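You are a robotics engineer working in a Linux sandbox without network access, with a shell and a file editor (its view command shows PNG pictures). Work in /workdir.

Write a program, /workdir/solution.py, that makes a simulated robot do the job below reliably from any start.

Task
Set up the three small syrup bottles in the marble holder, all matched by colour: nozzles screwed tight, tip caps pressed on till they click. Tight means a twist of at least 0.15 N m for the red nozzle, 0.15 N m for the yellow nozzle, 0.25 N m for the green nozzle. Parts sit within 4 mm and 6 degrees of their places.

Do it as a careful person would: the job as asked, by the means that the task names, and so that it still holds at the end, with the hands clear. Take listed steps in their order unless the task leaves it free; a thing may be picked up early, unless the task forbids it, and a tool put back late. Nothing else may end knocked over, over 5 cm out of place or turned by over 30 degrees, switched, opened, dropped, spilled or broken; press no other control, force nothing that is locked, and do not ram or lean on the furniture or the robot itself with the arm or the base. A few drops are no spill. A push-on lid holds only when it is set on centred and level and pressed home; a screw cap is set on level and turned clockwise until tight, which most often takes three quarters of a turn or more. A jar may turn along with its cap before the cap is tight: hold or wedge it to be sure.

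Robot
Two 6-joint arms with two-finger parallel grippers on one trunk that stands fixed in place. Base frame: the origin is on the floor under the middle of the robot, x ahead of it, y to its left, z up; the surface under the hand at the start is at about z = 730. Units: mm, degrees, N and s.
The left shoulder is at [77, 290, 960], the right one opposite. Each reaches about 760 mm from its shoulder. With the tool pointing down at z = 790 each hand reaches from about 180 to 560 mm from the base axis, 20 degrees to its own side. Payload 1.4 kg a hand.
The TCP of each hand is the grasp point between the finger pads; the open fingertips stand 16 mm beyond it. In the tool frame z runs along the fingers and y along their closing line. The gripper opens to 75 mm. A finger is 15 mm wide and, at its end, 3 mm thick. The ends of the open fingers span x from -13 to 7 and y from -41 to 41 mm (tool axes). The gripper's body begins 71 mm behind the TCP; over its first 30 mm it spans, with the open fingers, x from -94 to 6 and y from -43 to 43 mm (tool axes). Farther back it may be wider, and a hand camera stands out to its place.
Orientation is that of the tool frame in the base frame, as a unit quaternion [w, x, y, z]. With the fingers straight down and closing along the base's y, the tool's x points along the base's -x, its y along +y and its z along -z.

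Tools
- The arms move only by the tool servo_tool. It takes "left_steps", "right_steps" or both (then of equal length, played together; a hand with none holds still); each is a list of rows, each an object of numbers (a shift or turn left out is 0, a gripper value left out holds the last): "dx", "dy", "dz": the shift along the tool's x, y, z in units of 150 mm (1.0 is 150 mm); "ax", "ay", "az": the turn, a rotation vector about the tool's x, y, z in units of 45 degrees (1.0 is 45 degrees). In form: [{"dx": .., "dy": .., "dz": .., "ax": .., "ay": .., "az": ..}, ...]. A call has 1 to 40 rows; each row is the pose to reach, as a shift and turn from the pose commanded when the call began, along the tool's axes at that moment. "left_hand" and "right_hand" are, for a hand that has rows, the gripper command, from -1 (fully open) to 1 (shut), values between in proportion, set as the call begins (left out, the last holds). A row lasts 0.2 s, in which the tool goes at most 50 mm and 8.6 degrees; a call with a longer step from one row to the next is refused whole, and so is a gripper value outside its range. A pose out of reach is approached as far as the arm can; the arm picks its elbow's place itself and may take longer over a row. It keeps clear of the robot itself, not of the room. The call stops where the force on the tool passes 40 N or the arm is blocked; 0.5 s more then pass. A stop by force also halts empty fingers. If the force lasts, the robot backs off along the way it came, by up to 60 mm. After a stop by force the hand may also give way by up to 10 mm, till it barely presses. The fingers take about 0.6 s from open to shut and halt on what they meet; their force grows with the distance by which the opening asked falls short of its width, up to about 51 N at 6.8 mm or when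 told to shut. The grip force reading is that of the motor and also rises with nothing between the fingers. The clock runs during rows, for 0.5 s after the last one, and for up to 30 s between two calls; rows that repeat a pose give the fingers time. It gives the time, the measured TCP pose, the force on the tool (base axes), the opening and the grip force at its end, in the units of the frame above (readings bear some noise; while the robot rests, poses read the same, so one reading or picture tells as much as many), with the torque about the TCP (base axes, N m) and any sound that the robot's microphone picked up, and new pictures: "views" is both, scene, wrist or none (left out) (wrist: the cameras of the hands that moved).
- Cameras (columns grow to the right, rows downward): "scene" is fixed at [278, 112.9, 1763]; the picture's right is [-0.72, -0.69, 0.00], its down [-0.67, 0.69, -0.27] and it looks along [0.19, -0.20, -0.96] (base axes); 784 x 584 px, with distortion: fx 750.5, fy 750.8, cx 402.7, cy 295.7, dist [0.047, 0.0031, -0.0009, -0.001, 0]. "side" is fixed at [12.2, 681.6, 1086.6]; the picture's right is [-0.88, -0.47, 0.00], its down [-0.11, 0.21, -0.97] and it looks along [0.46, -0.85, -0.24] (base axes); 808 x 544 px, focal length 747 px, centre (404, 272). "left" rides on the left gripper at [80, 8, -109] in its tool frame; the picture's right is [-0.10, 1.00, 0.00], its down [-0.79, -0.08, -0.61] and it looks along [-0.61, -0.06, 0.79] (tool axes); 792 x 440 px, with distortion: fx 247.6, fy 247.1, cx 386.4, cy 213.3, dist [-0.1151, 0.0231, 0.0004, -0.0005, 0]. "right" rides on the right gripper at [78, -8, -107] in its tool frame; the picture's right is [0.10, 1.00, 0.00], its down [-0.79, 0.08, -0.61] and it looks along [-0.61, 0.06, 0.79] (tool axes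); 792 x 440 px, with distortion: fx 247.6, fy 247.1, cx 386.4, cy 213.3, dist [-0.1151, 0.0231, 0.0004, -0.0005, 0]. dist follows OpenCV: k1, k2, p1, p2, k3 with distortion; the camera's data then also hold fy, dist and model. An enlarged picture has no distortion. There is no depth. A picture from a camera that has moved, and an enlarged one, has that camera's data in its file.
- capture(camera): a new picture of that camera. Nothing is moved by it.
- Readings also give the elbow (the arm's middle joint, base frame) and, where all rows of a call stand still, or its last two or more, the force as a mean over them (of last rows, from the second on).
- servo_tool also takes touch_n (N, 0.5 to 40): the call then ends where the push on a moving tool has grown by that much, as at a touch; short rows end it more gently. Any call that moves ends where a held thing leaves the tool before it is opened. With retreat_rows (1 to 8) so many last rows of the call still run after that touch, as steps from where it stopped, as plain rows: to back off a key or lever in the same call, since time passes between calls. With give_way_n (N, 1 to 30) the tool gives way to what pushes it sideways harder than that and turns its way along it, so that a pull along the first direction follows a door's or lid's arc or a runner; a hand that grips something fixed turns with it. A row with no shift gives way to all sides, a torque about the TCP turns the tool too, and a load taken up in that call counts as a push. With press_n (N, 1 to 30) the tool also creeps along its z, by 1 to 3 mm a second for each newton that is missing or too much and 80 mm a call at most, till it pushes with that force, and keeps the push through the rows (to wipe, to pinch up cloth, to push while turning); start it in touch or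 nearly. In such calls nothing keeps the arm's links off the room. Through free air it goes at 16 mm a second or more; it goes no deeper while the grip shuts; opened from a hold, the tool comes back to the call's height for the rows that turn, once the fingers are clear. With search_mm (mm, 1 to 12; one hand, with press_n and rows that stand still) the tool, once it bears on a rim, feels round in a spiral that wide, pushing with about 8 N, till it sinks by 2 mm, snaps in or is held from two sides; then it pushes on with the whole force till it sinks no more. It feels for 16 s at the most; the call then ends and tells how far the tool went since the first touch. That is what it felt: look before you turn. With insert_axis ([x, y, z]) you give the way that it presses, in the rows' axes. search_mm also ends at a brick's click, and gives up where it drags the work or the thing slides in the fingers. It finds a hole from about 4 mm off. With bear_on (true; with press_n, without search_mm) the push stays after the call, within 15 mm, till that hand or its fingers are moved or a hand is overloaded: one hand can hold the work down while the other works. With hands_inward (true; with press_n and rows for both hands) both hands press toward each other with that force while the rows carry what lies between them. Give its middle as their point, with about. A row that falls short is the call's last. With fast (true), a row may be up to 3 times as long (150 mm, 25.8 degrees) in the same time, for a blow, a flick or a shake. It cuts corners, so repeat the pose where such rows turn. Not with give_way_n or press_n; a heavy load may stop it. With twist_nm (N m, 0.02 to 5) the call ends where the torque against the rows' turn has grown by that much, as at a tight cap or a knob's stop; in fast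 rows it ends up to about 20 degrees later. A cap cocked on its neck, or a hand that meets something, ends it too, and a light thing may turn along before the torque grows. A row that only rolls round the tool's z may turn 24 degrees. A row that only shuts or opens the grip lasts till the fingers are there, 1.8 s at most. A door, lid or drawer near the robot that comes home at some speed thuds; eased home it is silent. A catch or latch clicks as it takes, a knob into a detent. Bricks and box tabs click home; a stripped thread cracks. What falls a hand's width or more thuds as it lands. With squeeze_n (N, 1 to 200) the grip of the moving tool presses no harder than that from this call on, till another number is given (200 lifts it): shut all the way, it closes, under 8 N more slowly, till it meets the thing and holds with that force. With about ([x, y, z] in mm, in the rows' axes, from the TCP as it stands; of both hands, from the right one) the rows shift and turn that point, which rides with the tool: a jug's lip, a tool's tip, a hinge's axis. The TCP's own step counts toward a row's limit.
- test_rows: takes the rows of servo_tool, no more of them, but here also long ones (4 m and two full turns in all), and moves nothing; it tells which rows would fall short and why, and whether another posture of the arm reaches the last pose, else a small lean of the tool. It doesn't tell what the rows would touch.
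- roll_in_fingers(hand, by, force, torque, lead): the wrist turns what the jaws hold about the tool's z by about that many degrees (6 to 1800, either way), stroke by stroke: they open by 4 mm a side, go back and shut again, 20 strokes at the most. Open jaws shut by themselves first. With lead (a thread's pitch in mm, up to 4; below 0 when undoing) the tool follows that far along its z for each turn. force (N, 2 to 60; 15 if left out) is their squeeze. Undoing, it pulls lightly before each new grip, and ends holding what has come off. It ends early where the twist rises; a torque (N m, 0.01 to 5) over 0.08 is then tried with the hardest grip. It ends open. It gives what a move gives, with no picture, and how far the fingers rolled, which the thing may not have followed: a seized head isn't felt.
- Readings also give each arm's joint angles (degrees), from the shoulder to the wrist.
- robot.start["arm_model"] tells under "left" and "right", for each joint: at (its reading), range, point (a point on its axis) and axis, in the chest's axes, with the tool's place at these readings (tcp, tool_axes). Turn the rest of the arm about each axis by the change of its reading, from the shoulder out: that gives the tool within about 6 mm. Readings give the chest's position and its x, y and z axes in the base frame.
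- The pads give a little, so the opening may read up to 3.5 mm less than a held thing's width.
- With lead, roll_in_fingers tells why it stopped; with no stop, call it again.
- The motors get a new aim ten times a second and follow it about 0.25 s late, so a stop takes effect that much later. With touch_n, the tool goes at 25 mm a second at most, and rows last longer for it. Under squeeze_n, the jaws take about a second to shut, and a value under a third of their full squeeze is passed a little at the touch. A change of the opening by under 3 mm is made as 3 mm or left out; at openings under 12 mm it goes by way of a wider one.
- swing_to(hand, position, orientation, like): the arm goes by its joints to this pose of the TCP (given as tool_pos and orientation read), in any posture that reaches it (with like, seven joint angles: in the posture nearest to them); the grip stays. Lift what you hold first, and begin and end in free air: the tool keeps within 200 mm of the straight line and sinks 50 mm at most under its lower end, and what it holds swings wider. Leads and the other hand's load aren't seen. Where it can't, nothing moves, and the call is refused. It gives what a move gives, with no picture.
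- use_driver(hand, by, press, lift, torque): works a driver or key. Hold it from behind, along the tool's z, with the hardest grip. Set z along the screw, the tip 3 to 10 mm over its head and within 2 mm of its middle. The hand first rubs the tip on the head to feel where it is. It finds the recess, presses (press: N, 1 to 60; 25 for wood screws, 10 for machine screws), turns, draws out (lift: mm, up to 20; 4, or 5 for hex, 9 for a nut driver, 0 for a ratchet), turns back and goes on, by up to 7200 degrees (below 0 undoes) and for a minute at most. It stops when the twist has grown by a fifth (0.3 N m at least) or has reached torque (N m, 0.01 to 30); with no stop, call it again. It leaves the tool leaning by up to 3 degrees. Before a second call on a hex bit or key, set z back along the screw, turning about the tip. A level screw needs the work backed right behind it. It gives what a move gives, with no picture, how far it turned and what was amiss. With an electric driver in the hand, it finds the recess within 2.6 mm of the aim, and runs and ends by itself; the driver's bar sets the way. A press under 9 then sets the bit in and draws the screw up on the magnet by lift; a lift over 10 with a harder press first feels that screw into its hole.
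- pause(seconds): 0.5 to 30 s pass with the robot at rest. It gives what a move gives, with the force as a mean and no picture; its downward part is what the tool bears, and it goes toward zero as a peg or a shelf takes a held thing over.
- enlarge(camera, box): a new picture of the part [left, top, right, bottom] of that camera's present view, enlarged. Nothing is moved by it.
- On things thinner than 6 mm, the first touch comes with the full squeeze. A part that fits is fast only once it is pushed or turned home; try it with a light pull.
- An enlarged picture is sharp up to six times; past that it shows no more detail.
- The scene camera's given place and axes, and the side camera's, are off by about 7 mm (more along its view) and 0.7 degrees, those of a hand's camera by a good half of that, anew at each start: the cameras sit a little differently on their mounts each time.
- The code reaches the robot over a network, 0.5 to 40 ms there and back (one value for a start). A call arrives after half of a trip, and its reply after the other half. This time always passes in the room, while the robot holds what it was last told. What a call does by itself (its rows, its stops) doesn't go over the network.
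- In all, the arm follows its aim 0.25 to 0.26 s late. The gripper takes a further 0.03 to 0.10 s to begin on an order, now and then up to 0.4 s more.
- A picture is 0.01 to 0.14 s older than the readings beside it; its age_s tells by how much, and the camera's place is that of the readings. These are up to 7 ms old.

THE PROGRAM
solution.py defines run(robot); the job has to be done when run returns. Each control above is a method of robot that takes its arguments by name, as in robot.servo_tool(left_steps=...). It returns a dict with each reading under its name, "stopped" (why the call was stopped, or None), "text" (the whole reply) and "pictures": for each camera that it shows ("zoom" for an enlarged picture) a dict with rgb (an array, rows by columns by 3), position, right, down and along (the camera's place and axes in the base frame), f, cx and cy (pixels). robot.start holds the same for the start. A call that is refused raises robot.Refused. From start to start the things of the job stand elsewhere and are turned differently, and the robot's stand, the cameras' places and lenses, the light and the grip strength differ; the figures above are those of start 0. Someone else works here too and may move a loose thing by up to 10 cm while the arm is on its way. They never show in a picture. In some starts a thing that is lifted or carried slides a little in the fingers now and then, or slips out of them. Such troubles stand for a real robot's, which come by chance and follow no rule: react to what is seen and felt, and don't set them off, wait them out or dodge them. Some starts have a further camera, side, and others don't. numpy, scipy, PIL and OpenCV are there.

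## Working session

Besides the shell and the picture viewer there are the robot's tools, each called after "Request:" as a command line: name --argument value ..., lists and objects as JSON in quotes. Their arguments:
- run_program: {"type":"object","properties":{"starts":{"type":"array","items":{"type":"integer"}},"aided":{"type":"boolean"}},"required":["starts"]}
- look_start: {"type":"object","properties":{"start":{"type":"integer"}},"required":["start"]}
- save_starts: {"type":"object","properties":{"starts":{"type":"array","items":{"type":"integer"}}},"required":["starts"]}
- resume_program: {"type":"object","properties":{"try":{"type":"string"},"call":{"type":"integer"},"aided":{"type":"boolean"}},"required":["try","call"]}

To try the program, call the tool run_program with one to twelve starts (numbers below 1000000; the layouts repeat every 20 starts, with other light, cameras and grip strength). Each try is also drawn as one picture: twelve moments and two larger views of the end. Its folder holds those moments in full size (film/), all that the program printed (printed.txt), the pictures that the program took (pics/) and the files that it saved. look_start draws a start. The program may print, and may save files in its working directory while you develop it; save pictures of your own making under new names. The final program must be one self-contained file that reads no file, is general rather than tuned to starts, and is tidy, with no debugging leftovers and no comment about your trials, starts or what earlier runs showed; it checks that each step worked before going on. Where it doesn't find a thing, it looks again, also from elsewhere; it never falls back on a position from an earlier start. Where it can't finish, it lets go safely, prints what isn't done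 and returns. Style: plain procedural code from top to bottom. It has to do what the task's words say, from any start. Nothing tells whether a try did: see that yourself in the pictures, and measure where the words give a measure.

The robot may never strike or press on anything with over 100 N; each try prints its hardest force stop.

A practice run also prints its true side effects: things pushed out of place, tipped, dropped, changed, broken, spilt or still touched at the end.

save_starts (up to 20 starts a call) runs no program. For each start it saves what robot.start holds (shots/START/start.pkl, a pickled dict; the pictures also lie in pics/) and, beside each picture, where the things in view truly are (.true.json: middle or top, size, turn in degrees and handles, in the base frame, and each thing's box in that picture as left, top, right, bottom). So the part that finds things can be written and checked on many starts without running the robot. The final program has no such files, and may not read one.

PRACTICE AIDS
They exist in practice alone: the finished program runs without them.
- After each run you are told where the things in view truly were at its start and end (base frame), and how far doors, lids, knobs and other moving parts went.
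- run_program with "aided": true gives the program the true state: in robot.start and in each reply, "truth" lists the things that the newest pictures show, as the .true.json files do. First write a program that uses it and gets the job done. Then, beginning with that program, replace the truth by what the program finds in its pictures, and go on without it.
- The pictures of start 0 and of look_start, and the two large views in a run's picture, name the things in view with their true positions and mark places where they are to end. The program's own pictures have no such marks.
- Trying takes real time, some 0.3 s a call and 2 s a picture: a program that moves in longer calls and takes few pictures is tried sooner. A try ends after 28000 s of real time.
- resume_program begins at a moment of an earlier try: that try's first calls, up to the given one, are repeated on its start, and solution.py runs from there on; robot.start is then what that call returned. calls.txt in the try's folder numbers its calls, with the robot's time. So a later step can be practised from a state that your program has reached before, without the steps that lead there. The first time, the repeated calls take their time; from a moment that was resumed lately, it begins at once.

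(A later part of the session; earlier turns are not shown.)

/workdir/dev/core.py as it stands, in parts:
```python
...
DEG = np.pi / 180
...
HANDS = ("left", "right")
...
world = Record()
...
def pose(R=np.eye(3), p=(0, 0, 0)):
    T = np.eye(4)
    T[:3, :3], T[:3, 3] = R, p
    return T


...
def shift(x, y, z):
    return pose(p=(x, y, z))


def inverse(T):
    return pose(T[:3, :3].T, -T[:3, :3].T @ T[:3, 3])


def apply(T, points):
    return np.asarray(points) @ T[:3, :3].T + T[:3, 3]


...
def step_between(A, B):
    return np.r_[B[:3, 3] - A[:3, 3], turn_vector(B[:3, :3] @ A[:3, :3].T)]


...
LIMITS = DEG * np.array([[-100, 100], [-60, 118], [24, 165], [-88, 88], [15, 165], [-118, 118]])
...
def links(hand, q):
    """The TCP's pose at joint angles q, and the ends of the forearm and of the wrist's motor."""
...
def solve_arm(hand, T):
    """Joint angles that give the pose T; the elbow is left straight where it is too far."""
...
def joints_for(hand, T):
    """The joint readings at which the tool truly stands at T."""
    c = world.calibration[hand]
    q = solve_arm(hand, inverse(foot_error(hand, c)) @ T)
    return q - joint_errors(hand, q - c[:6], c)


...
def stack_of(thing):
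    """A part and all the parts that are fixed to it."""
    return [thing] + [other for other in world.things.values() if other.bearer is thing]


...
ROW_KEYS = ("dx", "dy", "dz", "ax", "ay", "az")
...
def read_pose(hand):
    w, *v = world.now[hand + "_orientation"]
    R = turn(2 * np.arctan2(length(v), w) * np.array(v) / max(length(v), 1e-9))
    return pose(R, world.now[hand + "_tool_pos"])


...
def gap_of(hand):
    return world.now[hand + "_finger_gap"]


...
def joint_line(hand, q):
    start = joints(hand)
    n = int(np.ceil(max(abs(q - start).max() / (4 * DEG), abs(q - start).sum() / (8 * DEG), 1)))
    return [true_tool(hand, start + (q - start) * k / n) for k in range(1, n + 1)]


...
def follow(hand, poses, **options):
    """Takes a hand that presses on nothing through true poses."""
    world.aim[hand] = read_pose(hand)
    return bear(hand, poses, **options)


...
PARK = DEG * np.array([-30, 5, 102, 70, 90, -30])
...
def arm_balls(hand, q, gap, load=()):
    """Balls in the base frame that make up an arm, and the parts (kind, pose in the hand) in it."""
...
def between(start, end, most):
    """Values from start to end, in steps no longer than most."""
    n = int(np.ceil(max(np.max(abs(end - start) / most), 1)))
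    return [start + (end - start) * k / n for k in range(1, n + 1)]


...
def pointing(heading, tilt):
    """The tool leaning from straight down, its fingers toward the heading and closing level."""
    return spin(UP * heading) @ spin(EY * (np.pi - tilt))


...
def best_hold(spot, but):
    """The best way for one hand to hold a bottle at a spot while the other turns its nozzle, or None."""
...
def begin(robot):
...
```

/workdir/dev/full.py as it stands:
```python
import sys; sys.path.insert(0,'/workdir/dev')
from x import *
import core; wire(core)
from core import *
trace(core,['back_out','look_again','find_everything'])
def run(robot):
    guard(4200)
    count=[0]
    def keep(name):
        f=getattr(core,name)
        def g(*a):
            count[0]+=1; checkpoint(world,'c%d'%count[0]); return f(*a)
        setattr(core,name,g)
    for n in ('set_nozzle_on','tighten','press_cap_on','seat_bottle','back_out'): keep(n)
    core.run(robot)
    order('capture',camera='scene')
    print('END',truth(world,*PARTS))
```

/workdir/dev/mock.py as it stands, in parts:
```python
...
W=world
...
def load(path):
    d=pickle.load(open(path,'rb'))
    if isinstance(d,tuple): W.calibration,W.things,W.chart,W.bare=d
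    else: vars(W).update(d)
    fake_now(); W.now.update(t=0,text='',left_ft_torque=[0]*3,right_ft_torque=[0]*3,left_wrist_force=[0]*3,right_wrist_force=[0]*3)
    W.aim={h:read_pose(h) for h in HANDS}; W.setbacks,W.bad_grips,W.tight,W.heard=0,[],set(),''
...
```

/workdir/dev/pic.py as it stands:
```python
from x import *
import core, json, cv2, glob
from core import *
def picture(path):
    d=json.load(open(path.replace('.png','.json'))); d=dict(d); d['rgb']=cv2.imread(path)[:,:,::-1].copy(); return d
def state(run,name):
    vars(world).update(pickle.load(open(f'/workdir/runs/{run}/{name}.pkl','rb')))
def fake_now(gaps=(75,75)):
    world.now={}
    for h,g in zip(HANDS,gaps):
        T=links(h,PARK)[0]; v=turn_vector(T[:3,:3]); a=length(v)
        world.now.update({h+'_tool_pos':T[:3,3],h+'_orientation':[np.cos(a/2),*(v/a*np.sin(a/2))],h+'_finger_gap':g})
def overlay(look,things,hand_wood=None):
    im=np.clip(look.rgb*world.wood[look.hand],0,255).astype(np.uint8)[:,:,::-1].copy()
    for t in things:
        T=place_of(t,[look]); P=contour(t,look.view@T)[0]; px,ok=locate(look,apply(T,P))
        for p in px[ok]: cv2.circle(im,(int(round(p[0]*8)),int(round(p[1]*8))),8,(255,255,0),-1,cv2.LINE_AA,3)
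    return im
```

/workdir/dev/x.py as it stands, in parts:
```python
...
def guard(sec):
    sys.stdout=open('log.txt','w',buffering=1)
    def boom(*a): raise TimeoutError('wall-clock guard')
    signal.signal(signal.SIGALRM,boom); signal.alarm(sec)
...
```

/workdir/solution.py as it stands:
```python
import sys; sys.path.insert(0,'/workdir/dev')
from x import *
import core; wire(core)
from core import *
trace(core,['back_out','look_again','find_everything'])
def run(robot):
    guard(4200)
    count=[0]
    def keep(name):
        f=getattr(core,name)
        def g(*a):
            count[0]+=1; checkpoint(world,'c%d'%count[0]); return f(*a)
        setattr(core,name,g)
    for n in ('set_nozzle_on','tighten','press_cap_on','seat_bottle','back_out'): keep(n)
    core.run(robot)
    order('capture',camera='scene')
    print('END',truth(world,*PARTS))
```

```bash
cd /workdir
for k in 0 1 4 8; do echo "== $k"; grep -E "^\[|Setback|heard|Not done|Done|leant|stopped" runs/026_start$k/log.txt | cut -c1-130 | sed 's/ nozzle .* cap -> / /; s/cpu//' ; done
```

```text
== 0
[0-32 t72 14.9] find_everything -> None 
[32-75 t166 10.2] set_nozzle_on green None 
[75-85 t186 0.8] tighten green RAISED 
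Setback: the green bottle can't be held
[85-91 t199 0.3] back_out -> None 
[91-123 t266 1.3] look_again -> None 
[123-133 t283 0.6] tighten green RAISED 
Setback: the green bottle can't be held
[133-139 t296 0.3] back_out -> None 
[139-171 t364 1.3] look_again -> None 
[171-220 t448 9.9] set_nozzle_on yellow None 
[220-231 t476 4.2] tighten yellow RAISED 
Setback: the yellow bottle can't be held
[231-235 t486 0.4] back_out -> None 
[235-267 t553 1.4] look_again -> None 
[267-277 t571 3.1] tighten yellow RAISED 
Setback: the yellow bottle can't be held
[277-281 t582 0.2] back_out -> None 
[281-313 t648 1.7] look_again -> None 
[313-357 t721 7.3] set_nozzle_on red None 
   [425] servo_tool {'twist_nm': 0.15} stopped: stopped in row 8 (left hand): the torque grew by the amount asked; the commanded p
   [437] servo_tool {'twist_nm': 0.15} stopped: stopped in row 2 (left hand): the torque grew by the amount asked; the commanded p
[357-450 t845 2.2] tighten red None 
[450-450 t845 3.1] press_cap_on red RAISED 
Setback: the red cap can't be taken the right way round
[450-456 t860 0.2] back_out -> None 
[456-488 t928 1.6] look_again -> None 
[488-488 t928 4.6] press_cap_on red RAISED 
Setback: the red cap can't be taken the right way round
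[488-492 t937 0.0] back_out -> None 
[492-524 t1004 1.7] look_again -> None 
   [599] servo_tool {'twist_nm': 0.15} stopped: stopped in row 8 (left hand): the torque grew by the amount asked; the commanded p
   [610] servo_tool {'twist_nm': 0.15} stopped: stopped in row 2 (left hand): the torque grew by the amount asked; the commanded p
[524-623 t1135 2.6] tighten green None 
   ![655] heard: snap
[623-659 t1180 4.2] press_cap_on green None 
[659-687 t1228 6.2] seat_bottle green None 
   [767] servo_tool {'twist_nm': 0.15} stopped: stopped in row 7 (left hand): the torque grew by the amount asked; the commanded p
[687-782 t1374 11.3] tighten yellow None 
[782-795 t1398 4.7] press_cap_on yellow RAISED 
Setback: the yellow nozzle isn't seen where it should be
[795-806 t1425 2.3] back_out -> None 
[806-838 t1492 3.3] look_again -> None 
[838-852 t1523 3.7] press_cap_on yellow RAISED 
Setback: the yellow nozzle isn't seen where it should be
[852-862 t1548 0.5] back_out -> None 
[862-894 t1615 3.1] look_again -> None 
[894-894 t1615 3.6] press_cap_on red RAISED 
Setback: the red cap can't be taken the right way round
[894-898 t1625 0.1] back_out -> None 
[898-931 t1694 3.9] look_again -> None 
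[931-931 t1694 3.6] press_cap_on red RAISED 
Setback: the red cap can't be taken the right way round
[931-935 t1704 0.1] back_out -> None 
[935-967 t1772 2.3] look_again -> None 
[967-982 t1800 1.6] press_cap_on yellow RAISED 
Setback: the yellow nozzle isn't seen where it should be
[982-994 t1828 0.6] back_out -> None 
[994-1026 t1894 4.3] look_again -> None 
[1026-1035 t1912 1.0] press_cap_on yellow RAISED 
Setback: the right hand doesn't get round the yellow cap
[1035-1042 t1927 0.2] back_out -> None 
[1042-1074 t1995 3.0] look_again -> None 
[1074-1074 t1995 3.9] press_cap_on red RAISED 
Setback: the red cap can't be taken the right way round
[1074-1078 t2004 0.0] back_out -> None 
[1078-1110 t2070 3.5] look_again -> None 
[1110-1110 t2070 3.8] press_cap_on red RAISED 
Setback: the red cap can't be taken the right way round
[1110-1114 t2080 0.0] back_out -> None 
[1114-1146 t2148 2.6] look_again -> None 
[1146-1147 t2151 0.0] travel left [286.4 447.7 962.8] -> None 
[1147-1148 t2152 0.0] travel right [ 282.4 -460.5  965.5] -> None 
Not done: the red tip cap is not clicked on; the red bottle is not in its well; the yellow tip cap is not clicked on; the yellow b
== 1
[0-32 t74 16.9] find_everything -> None 
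[32-79 t160 2.9] set_nozzle_on green None 
   [145] servo_tool {'twist_nm': 0.15} stopped: stopped in row 10 (right hand): the torque grew by the amount asked; the commanded
   [155] servo_tool {'twist_nm': 0.15} stopped: stopped in row 2 (right hand): the torque grew by the amount asked; the commanded 
[79-170 t292 2.0] tighten green None 
   ![201] heard: snap
[170-205 t339 3.2] press_cap_on green None 
[205-228 t362 1.7] seat_bottle green None 
[228-275 t432 2.9] set_nozzle_on yellow None 
   [344] servo_tool {'twist_nm': 0.15} stopped: stopped in row 9 (right hand): the torque grew by the amount asked; the commanded 
   [358] servo_tool {'twist_nm': 0.15} stopped: stopped in row 3 (right hand): the torque grew by the amount asked; the commanded 
[275-368 t570 7.0] tighten yellow None 
[368-470 t672 6.5] press_cap_on yellow RAISED 
Setback: the yellow cap doesn't click on
[470-483 t707 0.7] back_out -> None 
[483-515 t774 3.0] look_again -> None 
   ![552] heard: snap
[515-556 t824 1.9] press_cap_on yellow None 
[556-568 t853 3.5] seat_bottle yellow RAISED 
Setback: the yellow bottle isn't seen where it should be
[568-578 t873 0.7] back_out -> None 
[578-610 t940 1.6] look_again -> None 
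[610-657 t1020 10.3] set_nozzle_on red None 
   [745] servo_tool {'twist_nm': 0.15} stopped: stopped in row 3 (right hand): the torque grew by the amount asked; the commanded 
[657-759 t1163 2.3] tighten red None 
   ![795] heard: snap
[759-799 t1220 1.7] press_cap_on red None 
[799-826 t1253 2.8] seat_bottle red None 
[826-851 t1281 2.6] seat_bottle yellow None 
[851-852 t1282 0.0] travel left [272.4 454.6 967.2] -> None 
[852-853 t1287 0.1] travel right [ 286.5 -449.3  966.1] -> None 
Done: all three bottles are set up in the holder.
== 4
[0-32 t74 15.4] find_everything -> None 
[32-74 t167 14.5] set_nozzle_on green RAISED 
Setback: the green bottle isn't seen where it should be
[74-85 t190 1.1] back_out -> None 
[85-117 t257 1.8] look_again -> None 
[117-117 t257 5.1] set_nozzle_on green RAISED 
Setback: there is no room to work on the green bottle
[117-121 t266 0.0] back_out -> None 
[121-153 t334 1.9] look_again -> None 
[153-215 t441 7.2] set_nozzle_on yellow None 
   [300] servo_tool {'twist_nm': 0.15} stopped: stopped in row 7 (left hand): the torque grew by the amount asked; the commanded p
   [314] servo_tool {'twist_nm': 0.15} stopped: stopped in row 2 (left hand): the torque grew by the amount asked; the commanded p
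[215-324 t588 2.5] tighten yellow None 
   ![374] heard: snap
[324-378 t668 9.7] press_cap_on yellow None 
[378-403 t708 3.8] seat_bottle yellow None 
[403-451 t796 8.0] set_nozzle_on red RAISED 
Setback: the red bottle isn't seen where it should be
[451-462 t823 0.8] back_out -> None 
[462-494 t889 2.7] look_again -> None 
[494-522 t937 1.8] set_nozzle_on red None 
   [591] servo_tool {'twist_nm': 0.15} stopped: stopped in row 9 (left hand): the torque grew by the amount asked; the commanded p
   [606] servo_tool {'twist_nm': 0.15} stopped: stopped in row 2 (left hand): the torque grew by the amount asked; the commanded p
[522-616 t1064 2.1] tighten red None 
   ![654] heard: snap
[616-658 t1127 3.8] press_cap_on red None 
   [668] servo_tool {} stopped: stopped in row 7 (left hand): the held thing left the tool; the commanded pose is now the measured
[658-668 t1145 2.9] seat_bottle red RAISED 
Setback: the left hand was stopped on its way: stopped in row 7 (left hand): the held thing left the tool; the commanded pose is n
[668-675 t1155 0.1] back_out -> None 
[675-707 t1222 3.0] look_again -> None 
[707-764 t1301 9.0] set_nozzle_on green RAISED 
Setback: the green bottle isn't seen where it should be
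[764-774 t1322 0.8] back_out -> None 
[774-806 t1388 1.8] look_again -> None 
[806-851 t1457 4.7] set_nozzle_on green RAISED 
Setback: the green bottle isn't seen where it should be
[851-861 t1477 0.6] back_out -> None 
[861-893 t1544 3.5] look_again -> None 
[893-906 t1567 2.9] seat_bottle red RAISED 
Setback: the holder isn't seen where it should be
[906-917 t1585 0.6] back_out -> None 
[917-949 t1652 1.3] look_again -> None 
[949-982 t1690 2.9] seat_bottle red None 
[982-1010 t1735 4.0] set_nozzle_on green RAISED 
Setback: the green bottle isn't seen where it should be
[1010-1021 t1757 0.6] back_out -> None 
[1021-1053 t1824 1.7] look_again -> None 
[1053-1081 t1866 2.8] set_nozzle_on green None 
   [1171] servo_tool {'twist_nm': 0.15} stopped: stopped in row 8 (left hand): the torque grew by the amount asked; the commanded 
   [1187] servo_tool {'twist_nm': 0.15} stopped: stopped in row 2 (left hand): the torque grew by the amount asked; the commanded 
[1081-1196 t2025 4.0] tighten green None 
   ![1275] heard: snap
[1196-1279 t2119 3.8] press_cap_on green None 
[1279-1305 t2157 2.9] seat_bottle yellow None 
[1305-1331 t2189 4.4] seat_bottle green None 
[1331-1332 t2192 0.1] travel left [281.1 445.2 961.7] -> None 
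[1332-1333 t2193 0.0] travel right [ 277.  -454.4  963.1] -> None 
Done: all three bottles are set up in the holder.
== 8
[0-32 t69 16.9] find_everything -> None 
[32-92 t186 11.1] set_nozzle_on red None 
   ![102] the left forearm leant on something, up to 4 N
   [169] servo_tool {'twist_nm': 0.15} stopped: stopped in row 5 (right hand): the torque grew by the amount asked; the commanded 
[92-183 t310 2.0] tighten red None 
   ![234] heard: snap
[183-238 t370 1.7] press_cap_on red None 
[238-264 t405 3.7] seat_bottle red None 
[264-311 t491 8.7] set_nozzle_on yellow None 
   ![320] the left forearm leant on something, up to 6 N
   ![321] the left forearm leant on something, up to 5 N
   [386] servo_tool {'twist_nm': 0.15} stopped: stopped in row 8 (right hand): the torque grew by the amount asked; the commanded 
   [400] servo_tool {'twist_nm': 0.15} stopped: stopped in row 2 (right hand): the torque grew by the amount asked; the commanded 
[311-411 t624 2.4] tighten yellow None 
   ![447] heard: snap
[411-451 t673 1.5] press_cap_on yellow None 
[451-463 t701 3.2] seat_bottle yellow RAISED 
Setback: the holder isn't seen where it should be
[463-474 t721 0.8] back_out -> None 
[474-506 t788 2.2] look_again -> None 
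[506-514 t803 10.8] seat_bottle yellow RAISED 
Setback: no free way for the left hand
[514-524 t828 0.3] back_out -> None 
[524-556 t895 1.4] look_again -> None 
[556-597 t966 11.5] set_nozzle_on green RAISED 
Setback: the green bottle isn't seen where it should be
[597-607 t988 1.3] back_out -> None 
[607-639 t1054 2.1] look_again -> None 
[639-667 t1102 10.3] set_nozzle_on green RAISED 
Setback: the green bottle isn't seen where it should be
[667-678 t1124 1.2] back_out -> None 
[678-710 t1191 2.2] look_again -> None 
[710-736 t1224 2.9] seat_bottle yellow None 
[736-798 t1323 6.0] set_nozzle_on green None 
   [874] servo_tool {'twist_nm': 0.15} stopped: stopped in row 4 (left hand): the torque grew by the amount asked; the commanded p
[798-890 t1451 2.1] tighten green None 
   ![949] heard: snap
[890-953 t1542 8.2] press_cap_on green None 
[953-979 t1582 1.8] seat_bottle green None 
[979-980 t1588 0.1] travel left [273.9 439.6 960. ] -> None 
[980-981 t1589 0.0] travel right [ 269.7 -454.6  960.7] -> None 
Done: all three bottles are set up in the holder.
```

```bash
cd /workdir && cat > dev/seg.sh <<'EOF'
#!/bin/sh
# seg.sh RUN from to : log lines for calls from..to
awk -v a=$2 -v b=$3 '{ if (match($0,/\[[0-9]+/)) n=substr($0,RSTART+1,RLENGTH-1)+0; if (n>=a && n<=b && $0 !~ /best_grip|checkpoint/) print }' /workdir/runs/$1/log.txt | sed 's/ cpu[0-9.]*//; s/  */ /g' | cut -c1-${4:-200}
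EOF
chmod +x dev/seg.sh; dev/seg.sh 026_start0 60 85; dev/seg.sh 026_start0 220 231; dev/seg.sh 026_start0 687 700;  dev/seg.sh 026_start0 765 796
```

```text
 [60-61 t150] look_closely right ['green nozzle', 'green bottle'] -> ok green nozzle fit 0.78/32 [363.6 -5. 869. ] green bottle fit 0.65/68 [364.1 -0.9 730.3] | gN [360, -1, 888] y-110 t1 gB [362, 1, 
 [61-67 t154] line_up green nozzle 0 [364.1 -0.9 852.3] -> None err [0.2 0.2 0. ]
 *[67] lined q7 -104 green nozzle [363.9 -1.1 852.3] tilt 0.2 F [ 0.2 -0.6 1.1] Mz 0.02 gap 37.7 gB [362, 1, 790] y-87 t0 gN [361, 3, 871] y-110 t0
 *[69] turned q7 -79 green nozzle [363.1 -1.4 842.8] tilt 0.2 F [-1.9 -2.3 0.7] Mz 0.07 gap 37.7 gB [361, 3, 790] y-107 t0 gN [360, 3, 862] y-135 t0
 *[72] ran q7 104 green nozzle [367. 0.7 841.8] tilt 1.1 F [2.3 0.2 5.9] Mz 0.07 gap 37.7 gB [366, 2, 790] y-172 t1 gN [365, 1, 861] y30 t1
 ![78] right hand out of reach, approached as far as the arm can: row 23 (row 23: the arm would meet the robot's body; short by 3.0 mm and 0.0 degrees)
 [76-78 t181] travel right [334.9 19.3 822.8] -> None 
 [79-80 t181] look_closely right ['green nozzle'] -> ok green nozzle fit 0.81/70 [367.2 1. 842.3] | gN [366, 3, 860] y30 t0
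 ![81] right hand out of reach, approached as far as the arm can: row 1 (row 1: the arm would meet the robot's body; short by 18.0 mm and 0.0 degrees)
 ![82] right hand out of reach, approached as far as the arm can: row 1 (row 1: the arm would meet the robot's body; short by 20.0 mm and 0.0 degrees)
 ![83] right hand out of reach, approached as far as the arm can: row 1 (row 1: the arm would meet the robot's body; short by 19.0 mm and 0.0 degrees)
 ![84] right hand out of reach, approached as far as the arm can: row 1 (row 1: the arm would meet the robot's body; short by 20.0 mm and 0.0 degrees)
 [75-85 t186] steady green nozzle green cap -> RAISED 
[75-85 t186] tighten green nozzle green bottle green cap -> RAISED 
Setback: the green bottle can't be held
[85-91 t199] back_out -> None 
 [220-221 t457] travel right [ 282.4 -460.5 965.5] -> None 
 ![224] left hand out of reach, approached as far as the arm can: row 3 (row 3: the arm would meet the robot's body; short by 14.0 mm and 0.0 degrees)
 [222-224 t471] travel left [295. 37.7 822.8] -> None 
 [225-226 t471] look_closely left ['yellow nozzle'] -> ok yellow nozzle fit 1.00/62 [322.2 57.2 841.3] | yN [321, 61, 860] y-99 t0
 ![227] left hand out of reach, approached as far as the arm can: row 1 (row 1: the arm would meet the robot's body; short by 17.0 mm and 0.0 degrees)
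 ![228] left hand out of reach, approached as far as the arm can: row 1 (row 1: the arm would meet the robot's body; short by 18.0 mm and 0.0 degrees)
 ![229] left hand out of reach, approached as far as the arm can: row 1 (row 1: the arm would meet the robot's body; short by 18.0 mm and 0.0 degrees)
 ![230] left hand out of reach, approached as far as the arm can: row 1 (row 1: the arm would meet the robot's body; short by 18.0 mm and 0.0 degrees)
 [220-231 t476] steady yellow nozzle yellow cap -> RAISED 
[220-231 t476] tighten yellow nozzle yellow bottle yellow cap -> RAISED 
Setback: the yellow bottle can't be held
[231-235 t486] back_out -> None 
 [687-687 t1228] best_work_spot yellow nozzle ['yellow cap'] -> [360. -20. 730.] 
 [688-689 t1237] travel left [323.4 59.1 907.8] -> None 
 [690-691 t1237] look_closely left ['yellow nozzle'] -> ok yellow nozzle fit 1.00/62 [322.3 57.7 840.9] | yN [321, 61, 860] y-99 t0
 [687-696 t1243] take yellow nozzle [360. -20. 841.3] -> True 
 [696-697 t1245] travel left [360.5 -19.9 867.1] -> None 
 [687-702 t1250] move_over yellow nozzle [360. -20. 730.] -> None 
 [687-713 t1274] steady yellow nozzle yellow cap -> right cost 17 head 142 arc 6 z 78 
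[687-782 t1374] tighten yellow nozzle yellow bottle yellow cap -> None 
 [767] servo_tool {'twist_nm': 0.15} stopped: stopped in row 7 (left hand): the torque grew by the amount asked; the commanded pose is now the measured one
 *[767] stroke q7 -44 yellow nozzle [365.8 -15.7 839.5] tilt 0.2 F [-0.8 1.1 -0.7] Mz -0.08 gap 37.7 yB [364, -14, 790] y-81 t1 yN [364, -14, 857] y-103 t1
 *[768] step 0.18 q7 -44 yellow nozzle [365.7 -16.5 839.4] tilt 0.1 F [ 0. -0.2 1.1] Mz 0.16 gap 37.7 yB [364, -14, 790] y-81 t1 yN [364, -14, 857] y-103 t1
 *[769] step 0.21 q7 -46 yellow nozzle [366. -16.5 839.3] tilt 0.3 F [-1.2 1.4 -0.2] Mz 0.19 gap 37.7 yB [364, -15, 790] y-81 t1 yN [364, -14, 857] y-105 t1
 *[770] step 0.23 q7 -48 yellow nozzle [365.7 -16.6 839.3] tilt 0.3 F [ 0.8 -0.2 0.7] Mz 0.22 gap 37.7 yB [364, -15, 790] y-81 t1 yN [364, -14, 857] y-107 t1
 *[771] step 0.23 q7 -50 yellow nozzle [365.6 -16.9 839.3] tilt 0.3 F [-0.9 -0.6 0.2] Mz 0.20 gap 37.7 yB [364, -15, 790] y-81 t1 yN [364, -14, 857] y-109 t1
 *[772] step 0.23 q7 -53 yellow nozzle [365.6 -16.8 839.3] tilt 0.4 F [ 0.2 0. -0.8] Mz 0.20 gap 37.7 yB [364, -15, 790] y-81 t1 yN [364, -14, 857] y-111 t1
 *[773] step 0.24 q7 -55 yellow nozzle [365.6 -16.7 839.3] tilt 0.3 F [-0.4 0.4 -0.4] Mz 0.23 gap 37.7 yB [364, -15, 790] y-81 t1 yN [365, -14, 857] y-114 t1
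 *[774] step 0.29 q7 -57 yellow nozzle [365.6 -17. 839.2] tilt 0.3 F [-0.5 -0.5 0.4] Mz 0.28 gap 37.7 yB [364, -15, 790] y-81 t1 yN [365, -14, 857] y-116 t1
 *[775] step 0.52 q7 -58 yellow nozzle [365.5 -17.2 839.2] tilt 0.4 F [ 0.9 -1.9 1.1] Mz 0.50 gap 37.7 yB [364, -15, 790] y-81 t1 yN [365, -14, 857] y-118 t1
 [778-779 t1372] travel left [286.4 447.7 962.8] -> None 
 ![782] right hand out of reach, approached as far as the arm can: row 3 (row 3: the arm would meet the robot's body; short by 7.0 mm and 0.0 degrees)
 ![784] right hand out of reach, approached as far as the arm can: row 1 (row 1: the arm would meet the robot's body; short by 6.0 mm and 0.0 degrees)
 [783-784 t1380] travel right [ 533.6 -163.4 787.4] -> None 
 [785-786 t1380] look_closely right ['yellow cap'] -> ok yellow cap fit 0.85/66 [ 567.2 -160.6 735.9] | yC [565, -159, 737] y-176 t90
 [786-786 t1380] hole_evidence [1] yellow cap -> 4.0 
 [782-791 t1389] take yellow cap [365.5 -17.2 873.6] True -> True 
 *[791] fetched q7 14 yellow cap [ 566.8 -161.2 738. ] tilt 89.6 F [ 2.5 1.7 -2.1] Mz -0.05 gap 12.2 yN [499, -98, 754] y-87 t90 yC [559, -156, 738] y-90 t91
 [791-792 t1398] travel right [339.9 -72.4 899.8] -> None 
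 [793-793 t1398] seek [1] yellow nozzle -> False 
 [794-795 t1398] look_closely right ['yellow nozzle'] -> RAISED yellow nozzle fit 0.00/61 [365.5 -17.2 837.6] | yN [499, -98, 754] y-87 t90
[782-795 t1398] press_cap_on yellow nozzle yellow bottle yellow cap -> RAISED 
Setback: the yellow nozzle isn't seen where it should be
[795-806 t1425] back_out -> None 
```

View /workdir/runs/026_start0/film.png

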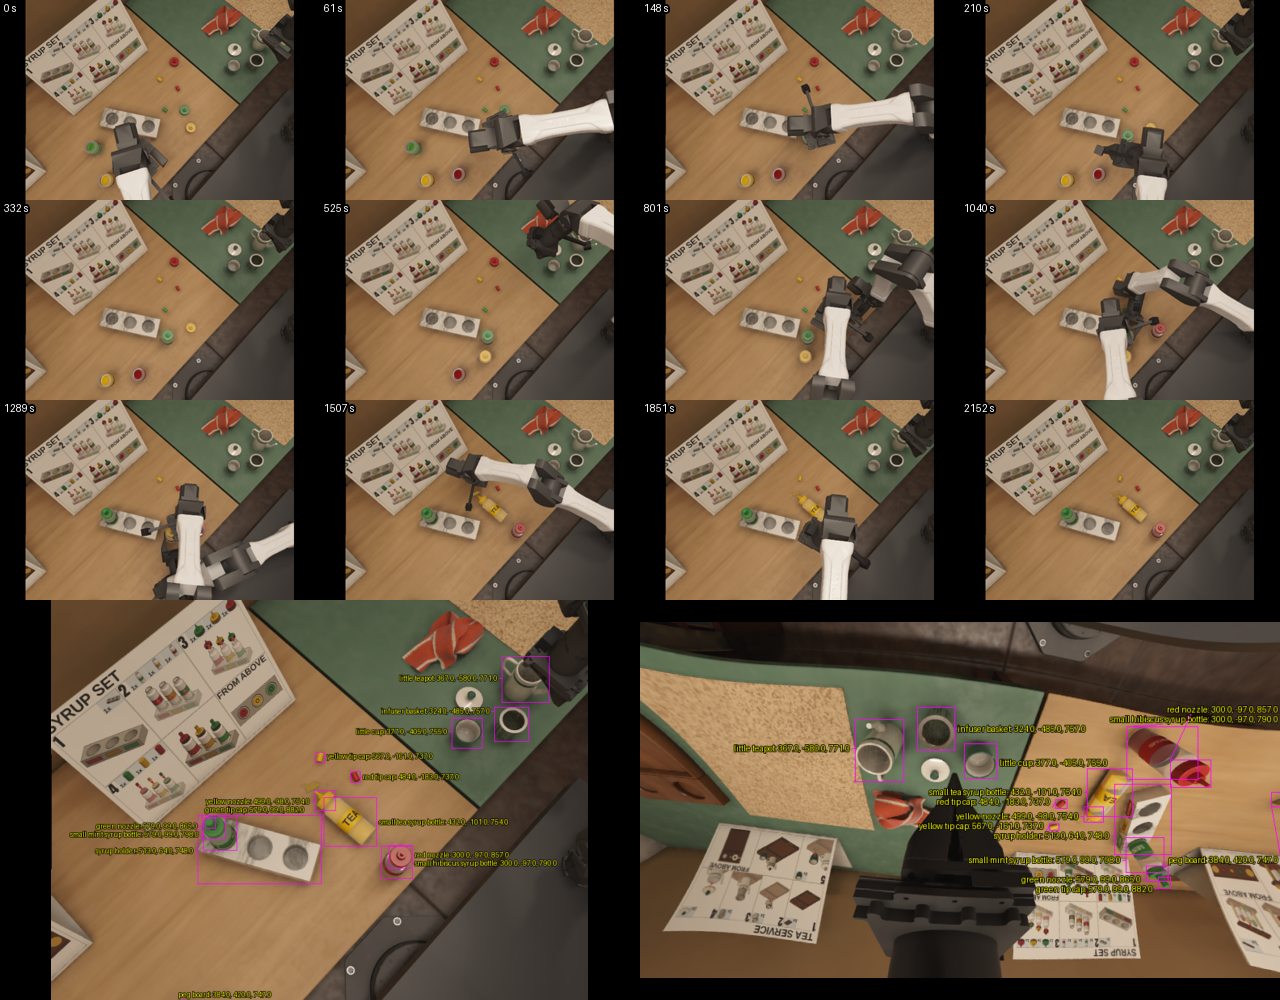

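```bash
cd /workdir && grep -h "out of reach" runs/026_start*/log.txt | sed 's/.*!\[/[/; s/out of reach, approached as far as the arm can//' | awk '{print}' | cut -c1-120 | head -60; cd dev; cat > t21.py <<'EOF'
from mock import *
load('/workdir/runs/026_start0/c2.pkl')
n=W.things['nozzle','green']; spot=np.r_[n.at[:2,3],TABLE]
h=best_hold(spot,stack_of(n)); print(h.hand,h.cost)
for b in (0,20,40):
    q=joints_for(h.hand,h.pose@shift(0,0,-b)); T,ch=links(h.hand,q); print(q/DEG,T[:3,3],apply(T,CAMERA_BALL),ch.round().tolist())
EOF
timeout 100 python t21.py
```

```text
[78] right hand : row 23 (row 23: the arm would meet the robot's body; short by 3.0 mm and 0.0 degrees)
[81] right hand : row 1 (row 1: the arm would meet the robot's body; short by 18.0 mm and 0.0 degrees)
[82] right hand : row 1 (row 1: the arm would meet the robot's body; short by 20.0 mm and 0.0 degrees)
[83] right hand : row 1 (row 1: the arm would meet the robot's body; short by 19.0 mm and 0.0 degrees)
[84] right hand : row 1 (row 1: the arm would meet the robot's body; short by 20.0 mm and 0.0 degrees)
[87] right hand : row 1 (row 1: the arm would meet the robot's body; short by 6.0 mm and 0.0 degrees)
[89] right hand : row 1 (row 1: the arm would meet the robot's body; short by 16.0 mm and 0.0 degrees)
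[126] right hand : row 2 (row 2: the arm would meet the robot's body; short by 8.0 mm and 0.0 degrees)
[129] right hand : row 1 (row 1: the arm would meet the robot's body; short by 21.0 mm and 0.0 degrees)
[130] right hand : row 1 (row 1: the arm would meet the robot's body; short by 20.0 mm and 0.0 degrees)
[131] right hand : row 1 (row 1: the arm would meet the robot's body; short by 21.0 mm and 0.0 degrees)
[132] right hand : row 1 (row 1: the arm would meet the robot's body; short by 20.0 mm and 0.0 degrees)
[135] right hand : row 1 (row 1: the arm would meet the robot's body; short by 11.0 mm and 0.0 degrees)
[137] right hand : row 1 (row 1: the arm would meet the robot's body; short by 19.0 mm and 0.0 degrees)
[224] left hand : row 3 (row 3: the arm would meet the robot's body; short by 14.0 mm and 0.0 degrees)
[227] left hand : row 1 (row 1: the arm would meet the robot's body; short by 17.0 mm and 0.0 degrees)
[228] left hand : row 1 (row 1: the arm would meet the robot's body; short by 18.0 mm and 0.0 degrees)
[229] left hand : row 1 (row 1: the arm would meet the robot's body; short by 18.0 mm and 0.0 degrees)
[230] left hand : row 1 (row 1: the arm would meet the robot's body; short by 18.0 mm and 0.0 degrees)
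[232] left hand : row 1 (row 1: joint 4 at its end (1 is at the shoulder); short by 21.0 mm and 0.0 degrees)
[269] left hand : row 37 (row 37: the arm would meet the robot's body; short by 12.0 mm and 2.0 degrees)
[270] left hand : row 1 (row 1: the arm would meet the robot's body; short by 13.0 mm and 0.0 degrees)
[273] left hand : row 1 (row 1: the arm would meet the robot's body; short by 17.0 mm and 0.0 degrees)
[274] left hand : row 1 (row 1: the arm would meet the robot's body; short by 17.0 mm and 0.0 degrees)
[275] left hand : row 1 (row 1: the arm would meet the robot's body; short by 18.0 mm and 0.0 degrees)
[276] left hand : row 1 (row 1: the arm would meet the robot's body; short by 17.0 mm and 0.0 degrees)
[278] left hand : row 1 (row 1: joint 4 at its end (1 is at the shoulder); short by 11.0 mm and 0.0 degrees)
[782] right hand : row 3 (row 3: the arm would meet the robot's body; short by 7.0 mm and 0.0 degrees)
[784] right hand : row 1 (row 1: the arm would meet the robot's body; short by 6.0 mm and 0.0 degrees)
[1196] right hand : row 3 (row 3: the arm would meet the robot's body; short by 4.0 mm and 0.0 degrees)
right 22.109778613749413
[ 67.42  64.63  81.64  52.22 157.24 -71.32] [369.86   3.74 812.52] [304.14  44.18 938.58] [[178.0, -15.0, 1107.0], [231.0, 110.0, 903.0], [222.0, 89.0, 833.0], [247.0, 150.0, 810.0]]
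[ 69.89  65.38  78.28  60.12 156.41 -65.59] [353.97  13.02 820.57] [288.15  53.44 946.58] [[166.0, -10.0, 1106.0], [216.0, 126.0, 908.0], [206.0, 98.0, 841.0], [228.0, 158.0, 812.0]]
[ 72.33  66.32  74.69  67.59 155.39 -60.33] [338.06  22.29 828.6 ] [272.15  62.7  954.57] [[154.0, -6.0, 1104.0], [200.0, 141.0, 913.0], [190.0, 107.0, 848.0], [208.0, 166.0, 815.0]]
```

```bash
cd /workdir && cat > solution.py <<'EOF'
import sys; sys.path.insert(0,'/workdir/dev')
from x import *
import core
from core import *
def rows_for(hand,qs):
    back=inverse(read_pose(hand)); out=[]
    for q in qs:
        s=step_between(np.eye(4),back@links(hand,q)[0]); out.append(dict(zip(ROW_KEYS,map(float,np.r_[s[:3]/150,s[3:]/(45*DEG)]))))
    return out
def run(robot):
    guard(300); begin(robot); hand='right'
    q0=DEG*np.array([0,20,80,50,90,0]); follow(hand,joint_line(hand,q0))
    for q in ([67.42,64.63,81.64,52.22,157.24,-71.32],[0,30,70,52.22,157.24,-71.32],[67.42,64.63,81.64,52.22,90,0]):
        t=time.time(); r=robot.test_rows(right_steps=rows_for(hand,between(q0,np.array(q)*DEG,10*DEG))); print(time.time()-t,r)
    qs=between(q0,DEG*np.array([0,30,70,52,157,0]),15*DEG)+[DEG*np.array([0,30,70,52,157,a]) for a in (-20,-40,-60,-80,-100,-115,-80,-40,0,40,80,115)]
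    r=robot.test_rows(right_steps=rows_for(hand,qs)); print(r)
EOF
```

```text
(no output)
```

Request:
run_program --starts '[0]' --aided true

```text
start 0: the program ran to its end; ended at 4 s after 5 calls; force stops 0; side effects: none; picture: runs/027_start0/film.png
truly, at the start (base frame, mm): syrup holder middle [516.0, 60.0, 748.0], turned 32.0 degrees; small hibiscus syrup bottle middle [348.0, 172.0, 790.0], turned -35.0 degrees; small tea syrup bottle middle [416.0, 265.0, 790.0], turned -103.0 degrees; small mint syrup bottle middle [537.0, 222.0, 790.0], turned -72.0 degrees; red nozzle middle [576.0, -260.0, 749.0], turned -46.0 degrees; red tip cap middle [484.0, -183.0, 737.0], turned -21.0 degrees; yellow nozzle middle [331.0, -96.0, 749.0], turned -42.0 degrees; yellow tip cap middle [565.0, -159.0, 737.0], turned -176.0 degrees; green nozzle middle [398.0, -132.0, 749.0], turned 95.0 degrees; green tip cap middle [457.0, -78.0, 737.0], turned 5.0 degrees; infuser basket middle [324.0, -485.0, 757.0], turned -90.0 degrees; little teapot middle [367.0, -580.0, 771.0], turned 0.0 degrees; little cup middle [377.0, -405.0, 755.0], turned -90.0 degrees; little teapot lid middle [427.0, -485.0, 746.0], turned -90.0 degrees; timer pillar middle [384.0, 385.0, 787.0], turned -90.0 degrees; thumb nut middle [312.0, 395.0, 738.0], turned -90.0 degrees
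truly, at the end (base frame, mm): syrup holder middle [516.0, 60.0, 748.0], turned 32.0 degrees; small hibiscus syrup bottle middle [348.0, 172.0, 790.0], turned -35.0 degrees; small tea syrup bottle middle [416.0, 265.0, 790.0], turned -103.0 degrees; small mint syrup bottle middle [537.0, 222.0, 790.0], turned -72.0 degrees; red nozzle middle [576.0, -260.0, 749.0], turned -46.0 degrees; red tip cap middle [484.0, -183.0, 737.0], turned -21.0 degrees; yellow nozzle middle [331.0, -96.0, 749.0], turned -42.0 degrees; yellow tip cap middle [565.0, -159.0, 737.0], turned -176.0 degrees; green nozzle middle [398.0, -132.0, 749.0], turned 95.0 degrees; green tip cap middle [457.0, -78.0, 737.0], turned 5.0 degrees; little cup middle [377.0, -405.0, 755.0], turned -90.0 degrees; timer pillar middle [384.0, 385.0, 787.0], turned -90.0 degrees; little teapot lid middle [427.0, -485.0, 746.0], turned -90.0 degrees; thumb nut middle [312.0, 395.0, 738.0], turned -90.0 degrees; infuser basket middle [324.0, -485.0, 757.0], turned -90.0 degrees; napkin middle [552.0, -554.0, 752.0], its own corners [[603.0, -463.0, 735.0], [550.0, -521.0, 731.0], [509.0, -632.0, 731.0], [585.0, -545.0, 760.0]], 17% lying open
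```

```bash
cd /workdir && cut -c1-1500 runs/027_start0/log.txt
```

```text
0.3899836540222168 {'stopped': None, 'text': 'right hand would fall short: row 6, 7, 8 (row 6: the arm would meet the other arm; short by 30.0 mm and 13.0 degrees; another posture of the arm reaches the last pose)', 'right hand would fall short': 'row 6, 7, 8 (row 6: the arm would meet the other arm; short by 30.0 mm and 13.0 degrees; another posture of the arm reaches the last pose)', 'truth': [{'name': 'syrup holder', 'centre': [516.0, 60.0, 748.0], 'size': [230.0, 76.0, 36.0], 'yaw': 32.0, 'tilt': 0, 'foot_top_z': [730.0, 766.0]}, {'name': 'small hibiscus syrup bottle', 'centre': [348.0, 172.0, 790.0], 'size': [47.0, 47.0, 120.0], 'yaw': -35.0, 'tilt': 0, 'foot_top_z': [730.0, 850.0]}, {'name': 'small tea syrup bottle', 'centre': [416.0, 265.0, 790.0], 'size': [47.0, 47.0, 120.0], 'yaw': -103.0, 'tilt': 0, 'foot_top_z': [730.0, 850.0]}, {'name': 'small mint syrup bottle', 'centre': [537.0, 222.0, 790.0], 'size': [47.0, 47.0, 120.0], 'yaw': -72.0, 'tilt': 0, 'foot_top_z': [730.0, 850.0]}, {'name': 'red nozzle', 'centre': [576.0, -260.0, 749.0], 'size': [39.0, 39.0, 39.0], 'yaw': -46.0, 'tilt': 0, 'foot_top_z': [730.0, 769.0]}, {'name': 'red tip cap', 'centre': [484.0, -183.0, 737.0], 'size': [14.0, 14.0, 20.0], 'yaw': -21.0, 'tilt': 90, 'foot_top_z': [730.0, 744.0]}, {'name': 'yellow nozzle', 'centre': [331.0, -96.0, 749.0], 'size': [39.0, 39.0, 39.0], 'yaw': -42.0, 'tilt': 0, 'foot_top_z': [730.0, 769.0]}, {'name': 'yellow tip cap', 'centre': [565.0, -159.0, 737.0], 'size'
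0.22378873825073242 {'stopped': None, 'text': 'every row is in reach', 'every row is in reach': '', 'truth': [{'name': 'syrup holder', 'centre': [516.0, 60.0, 748.0], 'size': [230.0, 76.0, 36.0], 'yaw': 32.0, 'tilt': 0, 'foot_top_z': [730.0, 766.0]}, {'name': 'small hibiscus syrup bottle', 'centre': [348.0, 172.0, 790.0], 'size': [47.0, 47.0, 120.0], 'yaw': -35.0, 'tilt': 0, 'foot_top_z': [730.0, 850.0]}, {'name': 'small tea syrup bottle', 'centre': [416.0, 265.0, 790.0], 'size': [47.0, 47.0, 120.0], 'yaw': -103.0, 'tilt': 0, 'foot_top_z': [730.0, 850.0]}, {'name': 'small mint syrup bottle', 'centre': [537.0, 222.0, 790.0], 'size': [47.0, 47.0, 120.0], 'yaw': -72.0, 'tilt': 0, 'foot_top_z': [730.0, 850.0]}, {'name': 'red nozzle', 'centre': [576.0, -260.0, 749.0], 'size': [39.0, 39.0, 39.0], 'yaw': -46.0, 'tilt': 0, 'foot_top_z': [730.0, 769.0]}, {'name': 'red tip cap', 'centre': [484.0, -183.0, 737.0], 'size': [14.0, 14.0, 20.0], 'yaw': -21.0, 'tilt': 90, 'foot_top_z': [730.0, 744.0]}, {'name': 'yellow nozzle', 'centre': [331.0, -96.0, 749.0], 'size': [39.0, 39.0, 39.0], 'yaw': -42.0, 'tilt': 0, 'foot_top_z': [730.0, 769.0]}, {'name': 'yellow tip cap', 'centre': [565.0, -159.0, 737.0], 'size': [14.0, 14.0, 20.0], 'yaw': -176.0, 'tilt': 90, 'foot_top_z': [730.0, 744.0]}, {'name': 'green nozzle', 'centre': [398.0, -132.0, 749.0], 'size': [39.0, 39.0, 39.0], 'yaw': 95.0, 'tilt': 0, 'foot_top_z': [730.0, 769.0]}, {'name': 'green tip cap', 'centre': [457.0, -78.0, 737.0], 'size': 
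0.36054348945617676 {'stopped': None, 'text': 'right hand would fall short: row 5, 6, 7 (row 5: the arm would meet the other arm; short by 23.0 mm and 3.0 degrees; another posture of the arm reaches the last pose)', 'right hand would fall short': 'row 5, 6, 7 (row 5: the arm would meet the other arm; short by 23.0 mm and 3.0 degrees; another posture of the arm reaches the last pose)', 'truth': [{'name': 'syrup holder', 'centre': [516.0, 60.0, 748.0], 'size': [230.0, 76.0, 36.0], 'yaw': 32.0, 'tilt': 0, 'foot_top_z': [730.0, 766.0]}, {'name': 'small hibiscus syrup bottle', 'centre': [348.0, 172.0, 790.0], 'size': [47.0, 47.0, 120.0], 'yaw': -35.0, 'tilt': 0, 'foot_top_z': [730.0, 850.0]}, {'name': 'small tea syrup bottle', 'centre': [416.0, 265.0, 790.0], 'size': [47.0, 47.0, 120.0], 'yaw': -103.0, 'tilt': 0, 'foot_top_z': [730.0, 850.0]}, {'name': 'small mint syrup bottle', 'centre': [537.0, 222.0, 790.0], 'size': [47.0, 47.0, 120.0], 'yaw': -72.0, 'tilt': 0, 'foot_top_z': [730.0, 850.0]}, {'name': 'red nozzle', 'centre': [576.0, -260.0, 749.0], 'size': [39.0, 39.0, 39.0], 'yaw': -46.0, 'tilt': 0, 'foot_top_z': [730.0, 769.0]}, {'name': 'red tip cap', 'centre': [484.0, -183.0, 737.0], 'size': [14.0, 14.0, 20.0], 'yaw': -21.0, 'tilt': 90, 'foot_top_z': [730.0, 744.0]}, {'name': 'yellow nozzle', 'centre': [331.0, -96.0, 749.0], 'size': [39.0, 39.0, 39.0], 'yaw': -42.0, 'tilt': 0, 'foot_top_z': [730.0, 769.0]}, {'name': 'yellow tip cap', 'centre': [565.0, -159.0, 737.0], 'size':
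{'stopped': None, 'text': 'every row is in reach', 'every row is in reach': '', 'truth': [{'name': 'syrup holder', 'centre': [516.0, 60.0, 748.0], 'size': [230.0, 76.0, 36.0], 'yaw': 32.0, 'tilt': 0, 'foot_top_z': [730.0, 766.0]}, {'name': 'small hibiscus syrup bottle', 'centre': [348.0, 172.0, 790.0], 'size': [47.0, 47.0, 120.0], 'yaw': -35.0, 'tilt': 0, 'foot_top_z': [730.0, 850.0]}, {'name': 'small tea syrup bottle', 'centre': [416.0, 265.0, 790.0], 'size': [47.0, 47.0, 120.0], 'yaw': -103.0, 'tilt': 0, 'foot_top_z': [730.0, 850.0]}, {'name': 'small mint syrup bottle', 'centre': [537.0, 222.0, 790.0], 'size': [47.0, 47.0, 120.0], 'yaw': -72.0, 'tilt': 0, 'foot_top_z': [730.0, 850.0]}, {'name': 'red nozzle', 'centre': [576.0, -260.0, 749.0], 'size': [39.0, 39.0, 39.0], 'yaw': -46.0, 'tilt': 0, 'foot_top_z': [730.0, 769.0]}, {'name': 'red tip cap', 'centre': [484.0, -183.0, 737.0], 'size': [14.0, 14.0, 20.0], 'yaw': -21.0, 'tilt': 90, 'foot_top_z': [730.0, 744.0]}, {'name': 'yellow nozzle', 'centre': [331.0, -96.0, 749.0], 'size': [39.0, 39.0, 39.0], 'yaw': -42.0, 'tilt': 0, 'foot_top_z': [730.0, 769.0]}, {'name': 'yellow tip cap', 'centre': [565.0, -159.0, 737.0], 'size': [14.0, 14.0, 20.0], 'yaw': -176.0, 'tilt': 90, 'foot_top_z': [730.0, 744.0]}, {'name': 'green nozzle', 'centre': [398.0, -132.0, 749.0], 'size': [39.0, 39.0, 39.0], 'yaw': 95.0, 'tilt': 0, 'foot_top_z': [730.0, 769.0]}, {'name': 'green tip cap', 'centre': [457.0, -78.0, 737.0], 'size': [14.0, 14.0, 20.0], 
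```

```bash
cd /workdir && cat > solution.py <<'EOF'
import sys; sys.path.insert(0,'/workdir/dev')
from x import *
import core
from core import *
def rows_for(hand,qs):
    back=inverse(read_pose(hand)); out=[]
    for q in qs:
        s=step_between(np.eye(4),back@links(hand,q)[0]); out.append(dict(zip(ROW_KEYS,map(float,np.r_[s[:3]/150,s[3:]/(45*DEG)]))))
    return out
def run(robot):
    guard(700); begin(robot); rng=np.random.default_rng(int(world.now['left_tool_pos'][0]*10)); data=[]; t0=time.time()
    for hand in HANDS: follow(hand,joint_line(hand,PARK))
    for hand in HANDS:
        q0=DEG*np.array([30,25,80,60,90,0]); follow(hand,joint_line(hand,q0)); n=0; t0=time.time()
        for trial in range(200000):
            if n>=450 or time.time()-t0>200: break
            tilt=rng.uniform(-100,-40) if rng.random()<0.7 else rng.uniform(-40,50)
            T=shift(rng.uniform(240,460),rng.uniform(-250,250),rng.uniform(740,960))@pointing(rng.uniform(0,6.283),tilt*DEG)
            q=solve_arm(hand,T)
            if min((q-LIMITS[:,0]).min(),(LIMITS[:,1]-q).min())<2*DEG: continue
            P,r=arm_balls(hand,q,50)
            if (P[:,2]-r).min()<725 or (P[:,0]-r).min()>200: continue
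            qs=between(q0,q,4*DEG)
            try: text=robot.test_rows(**{hand+'_steps':rows_for(hand,qs)})['text']
            except robot.Refused as e: continue
            data.append((hand,q0,np.array(qs),text,gap_of(hand))); n+=1
        follow(hand,joint_line(hand,PARK))
    pickle.dump(data,open('body.pkl','wb')); print(len(data))
EOF
```

```text
(no output)
```

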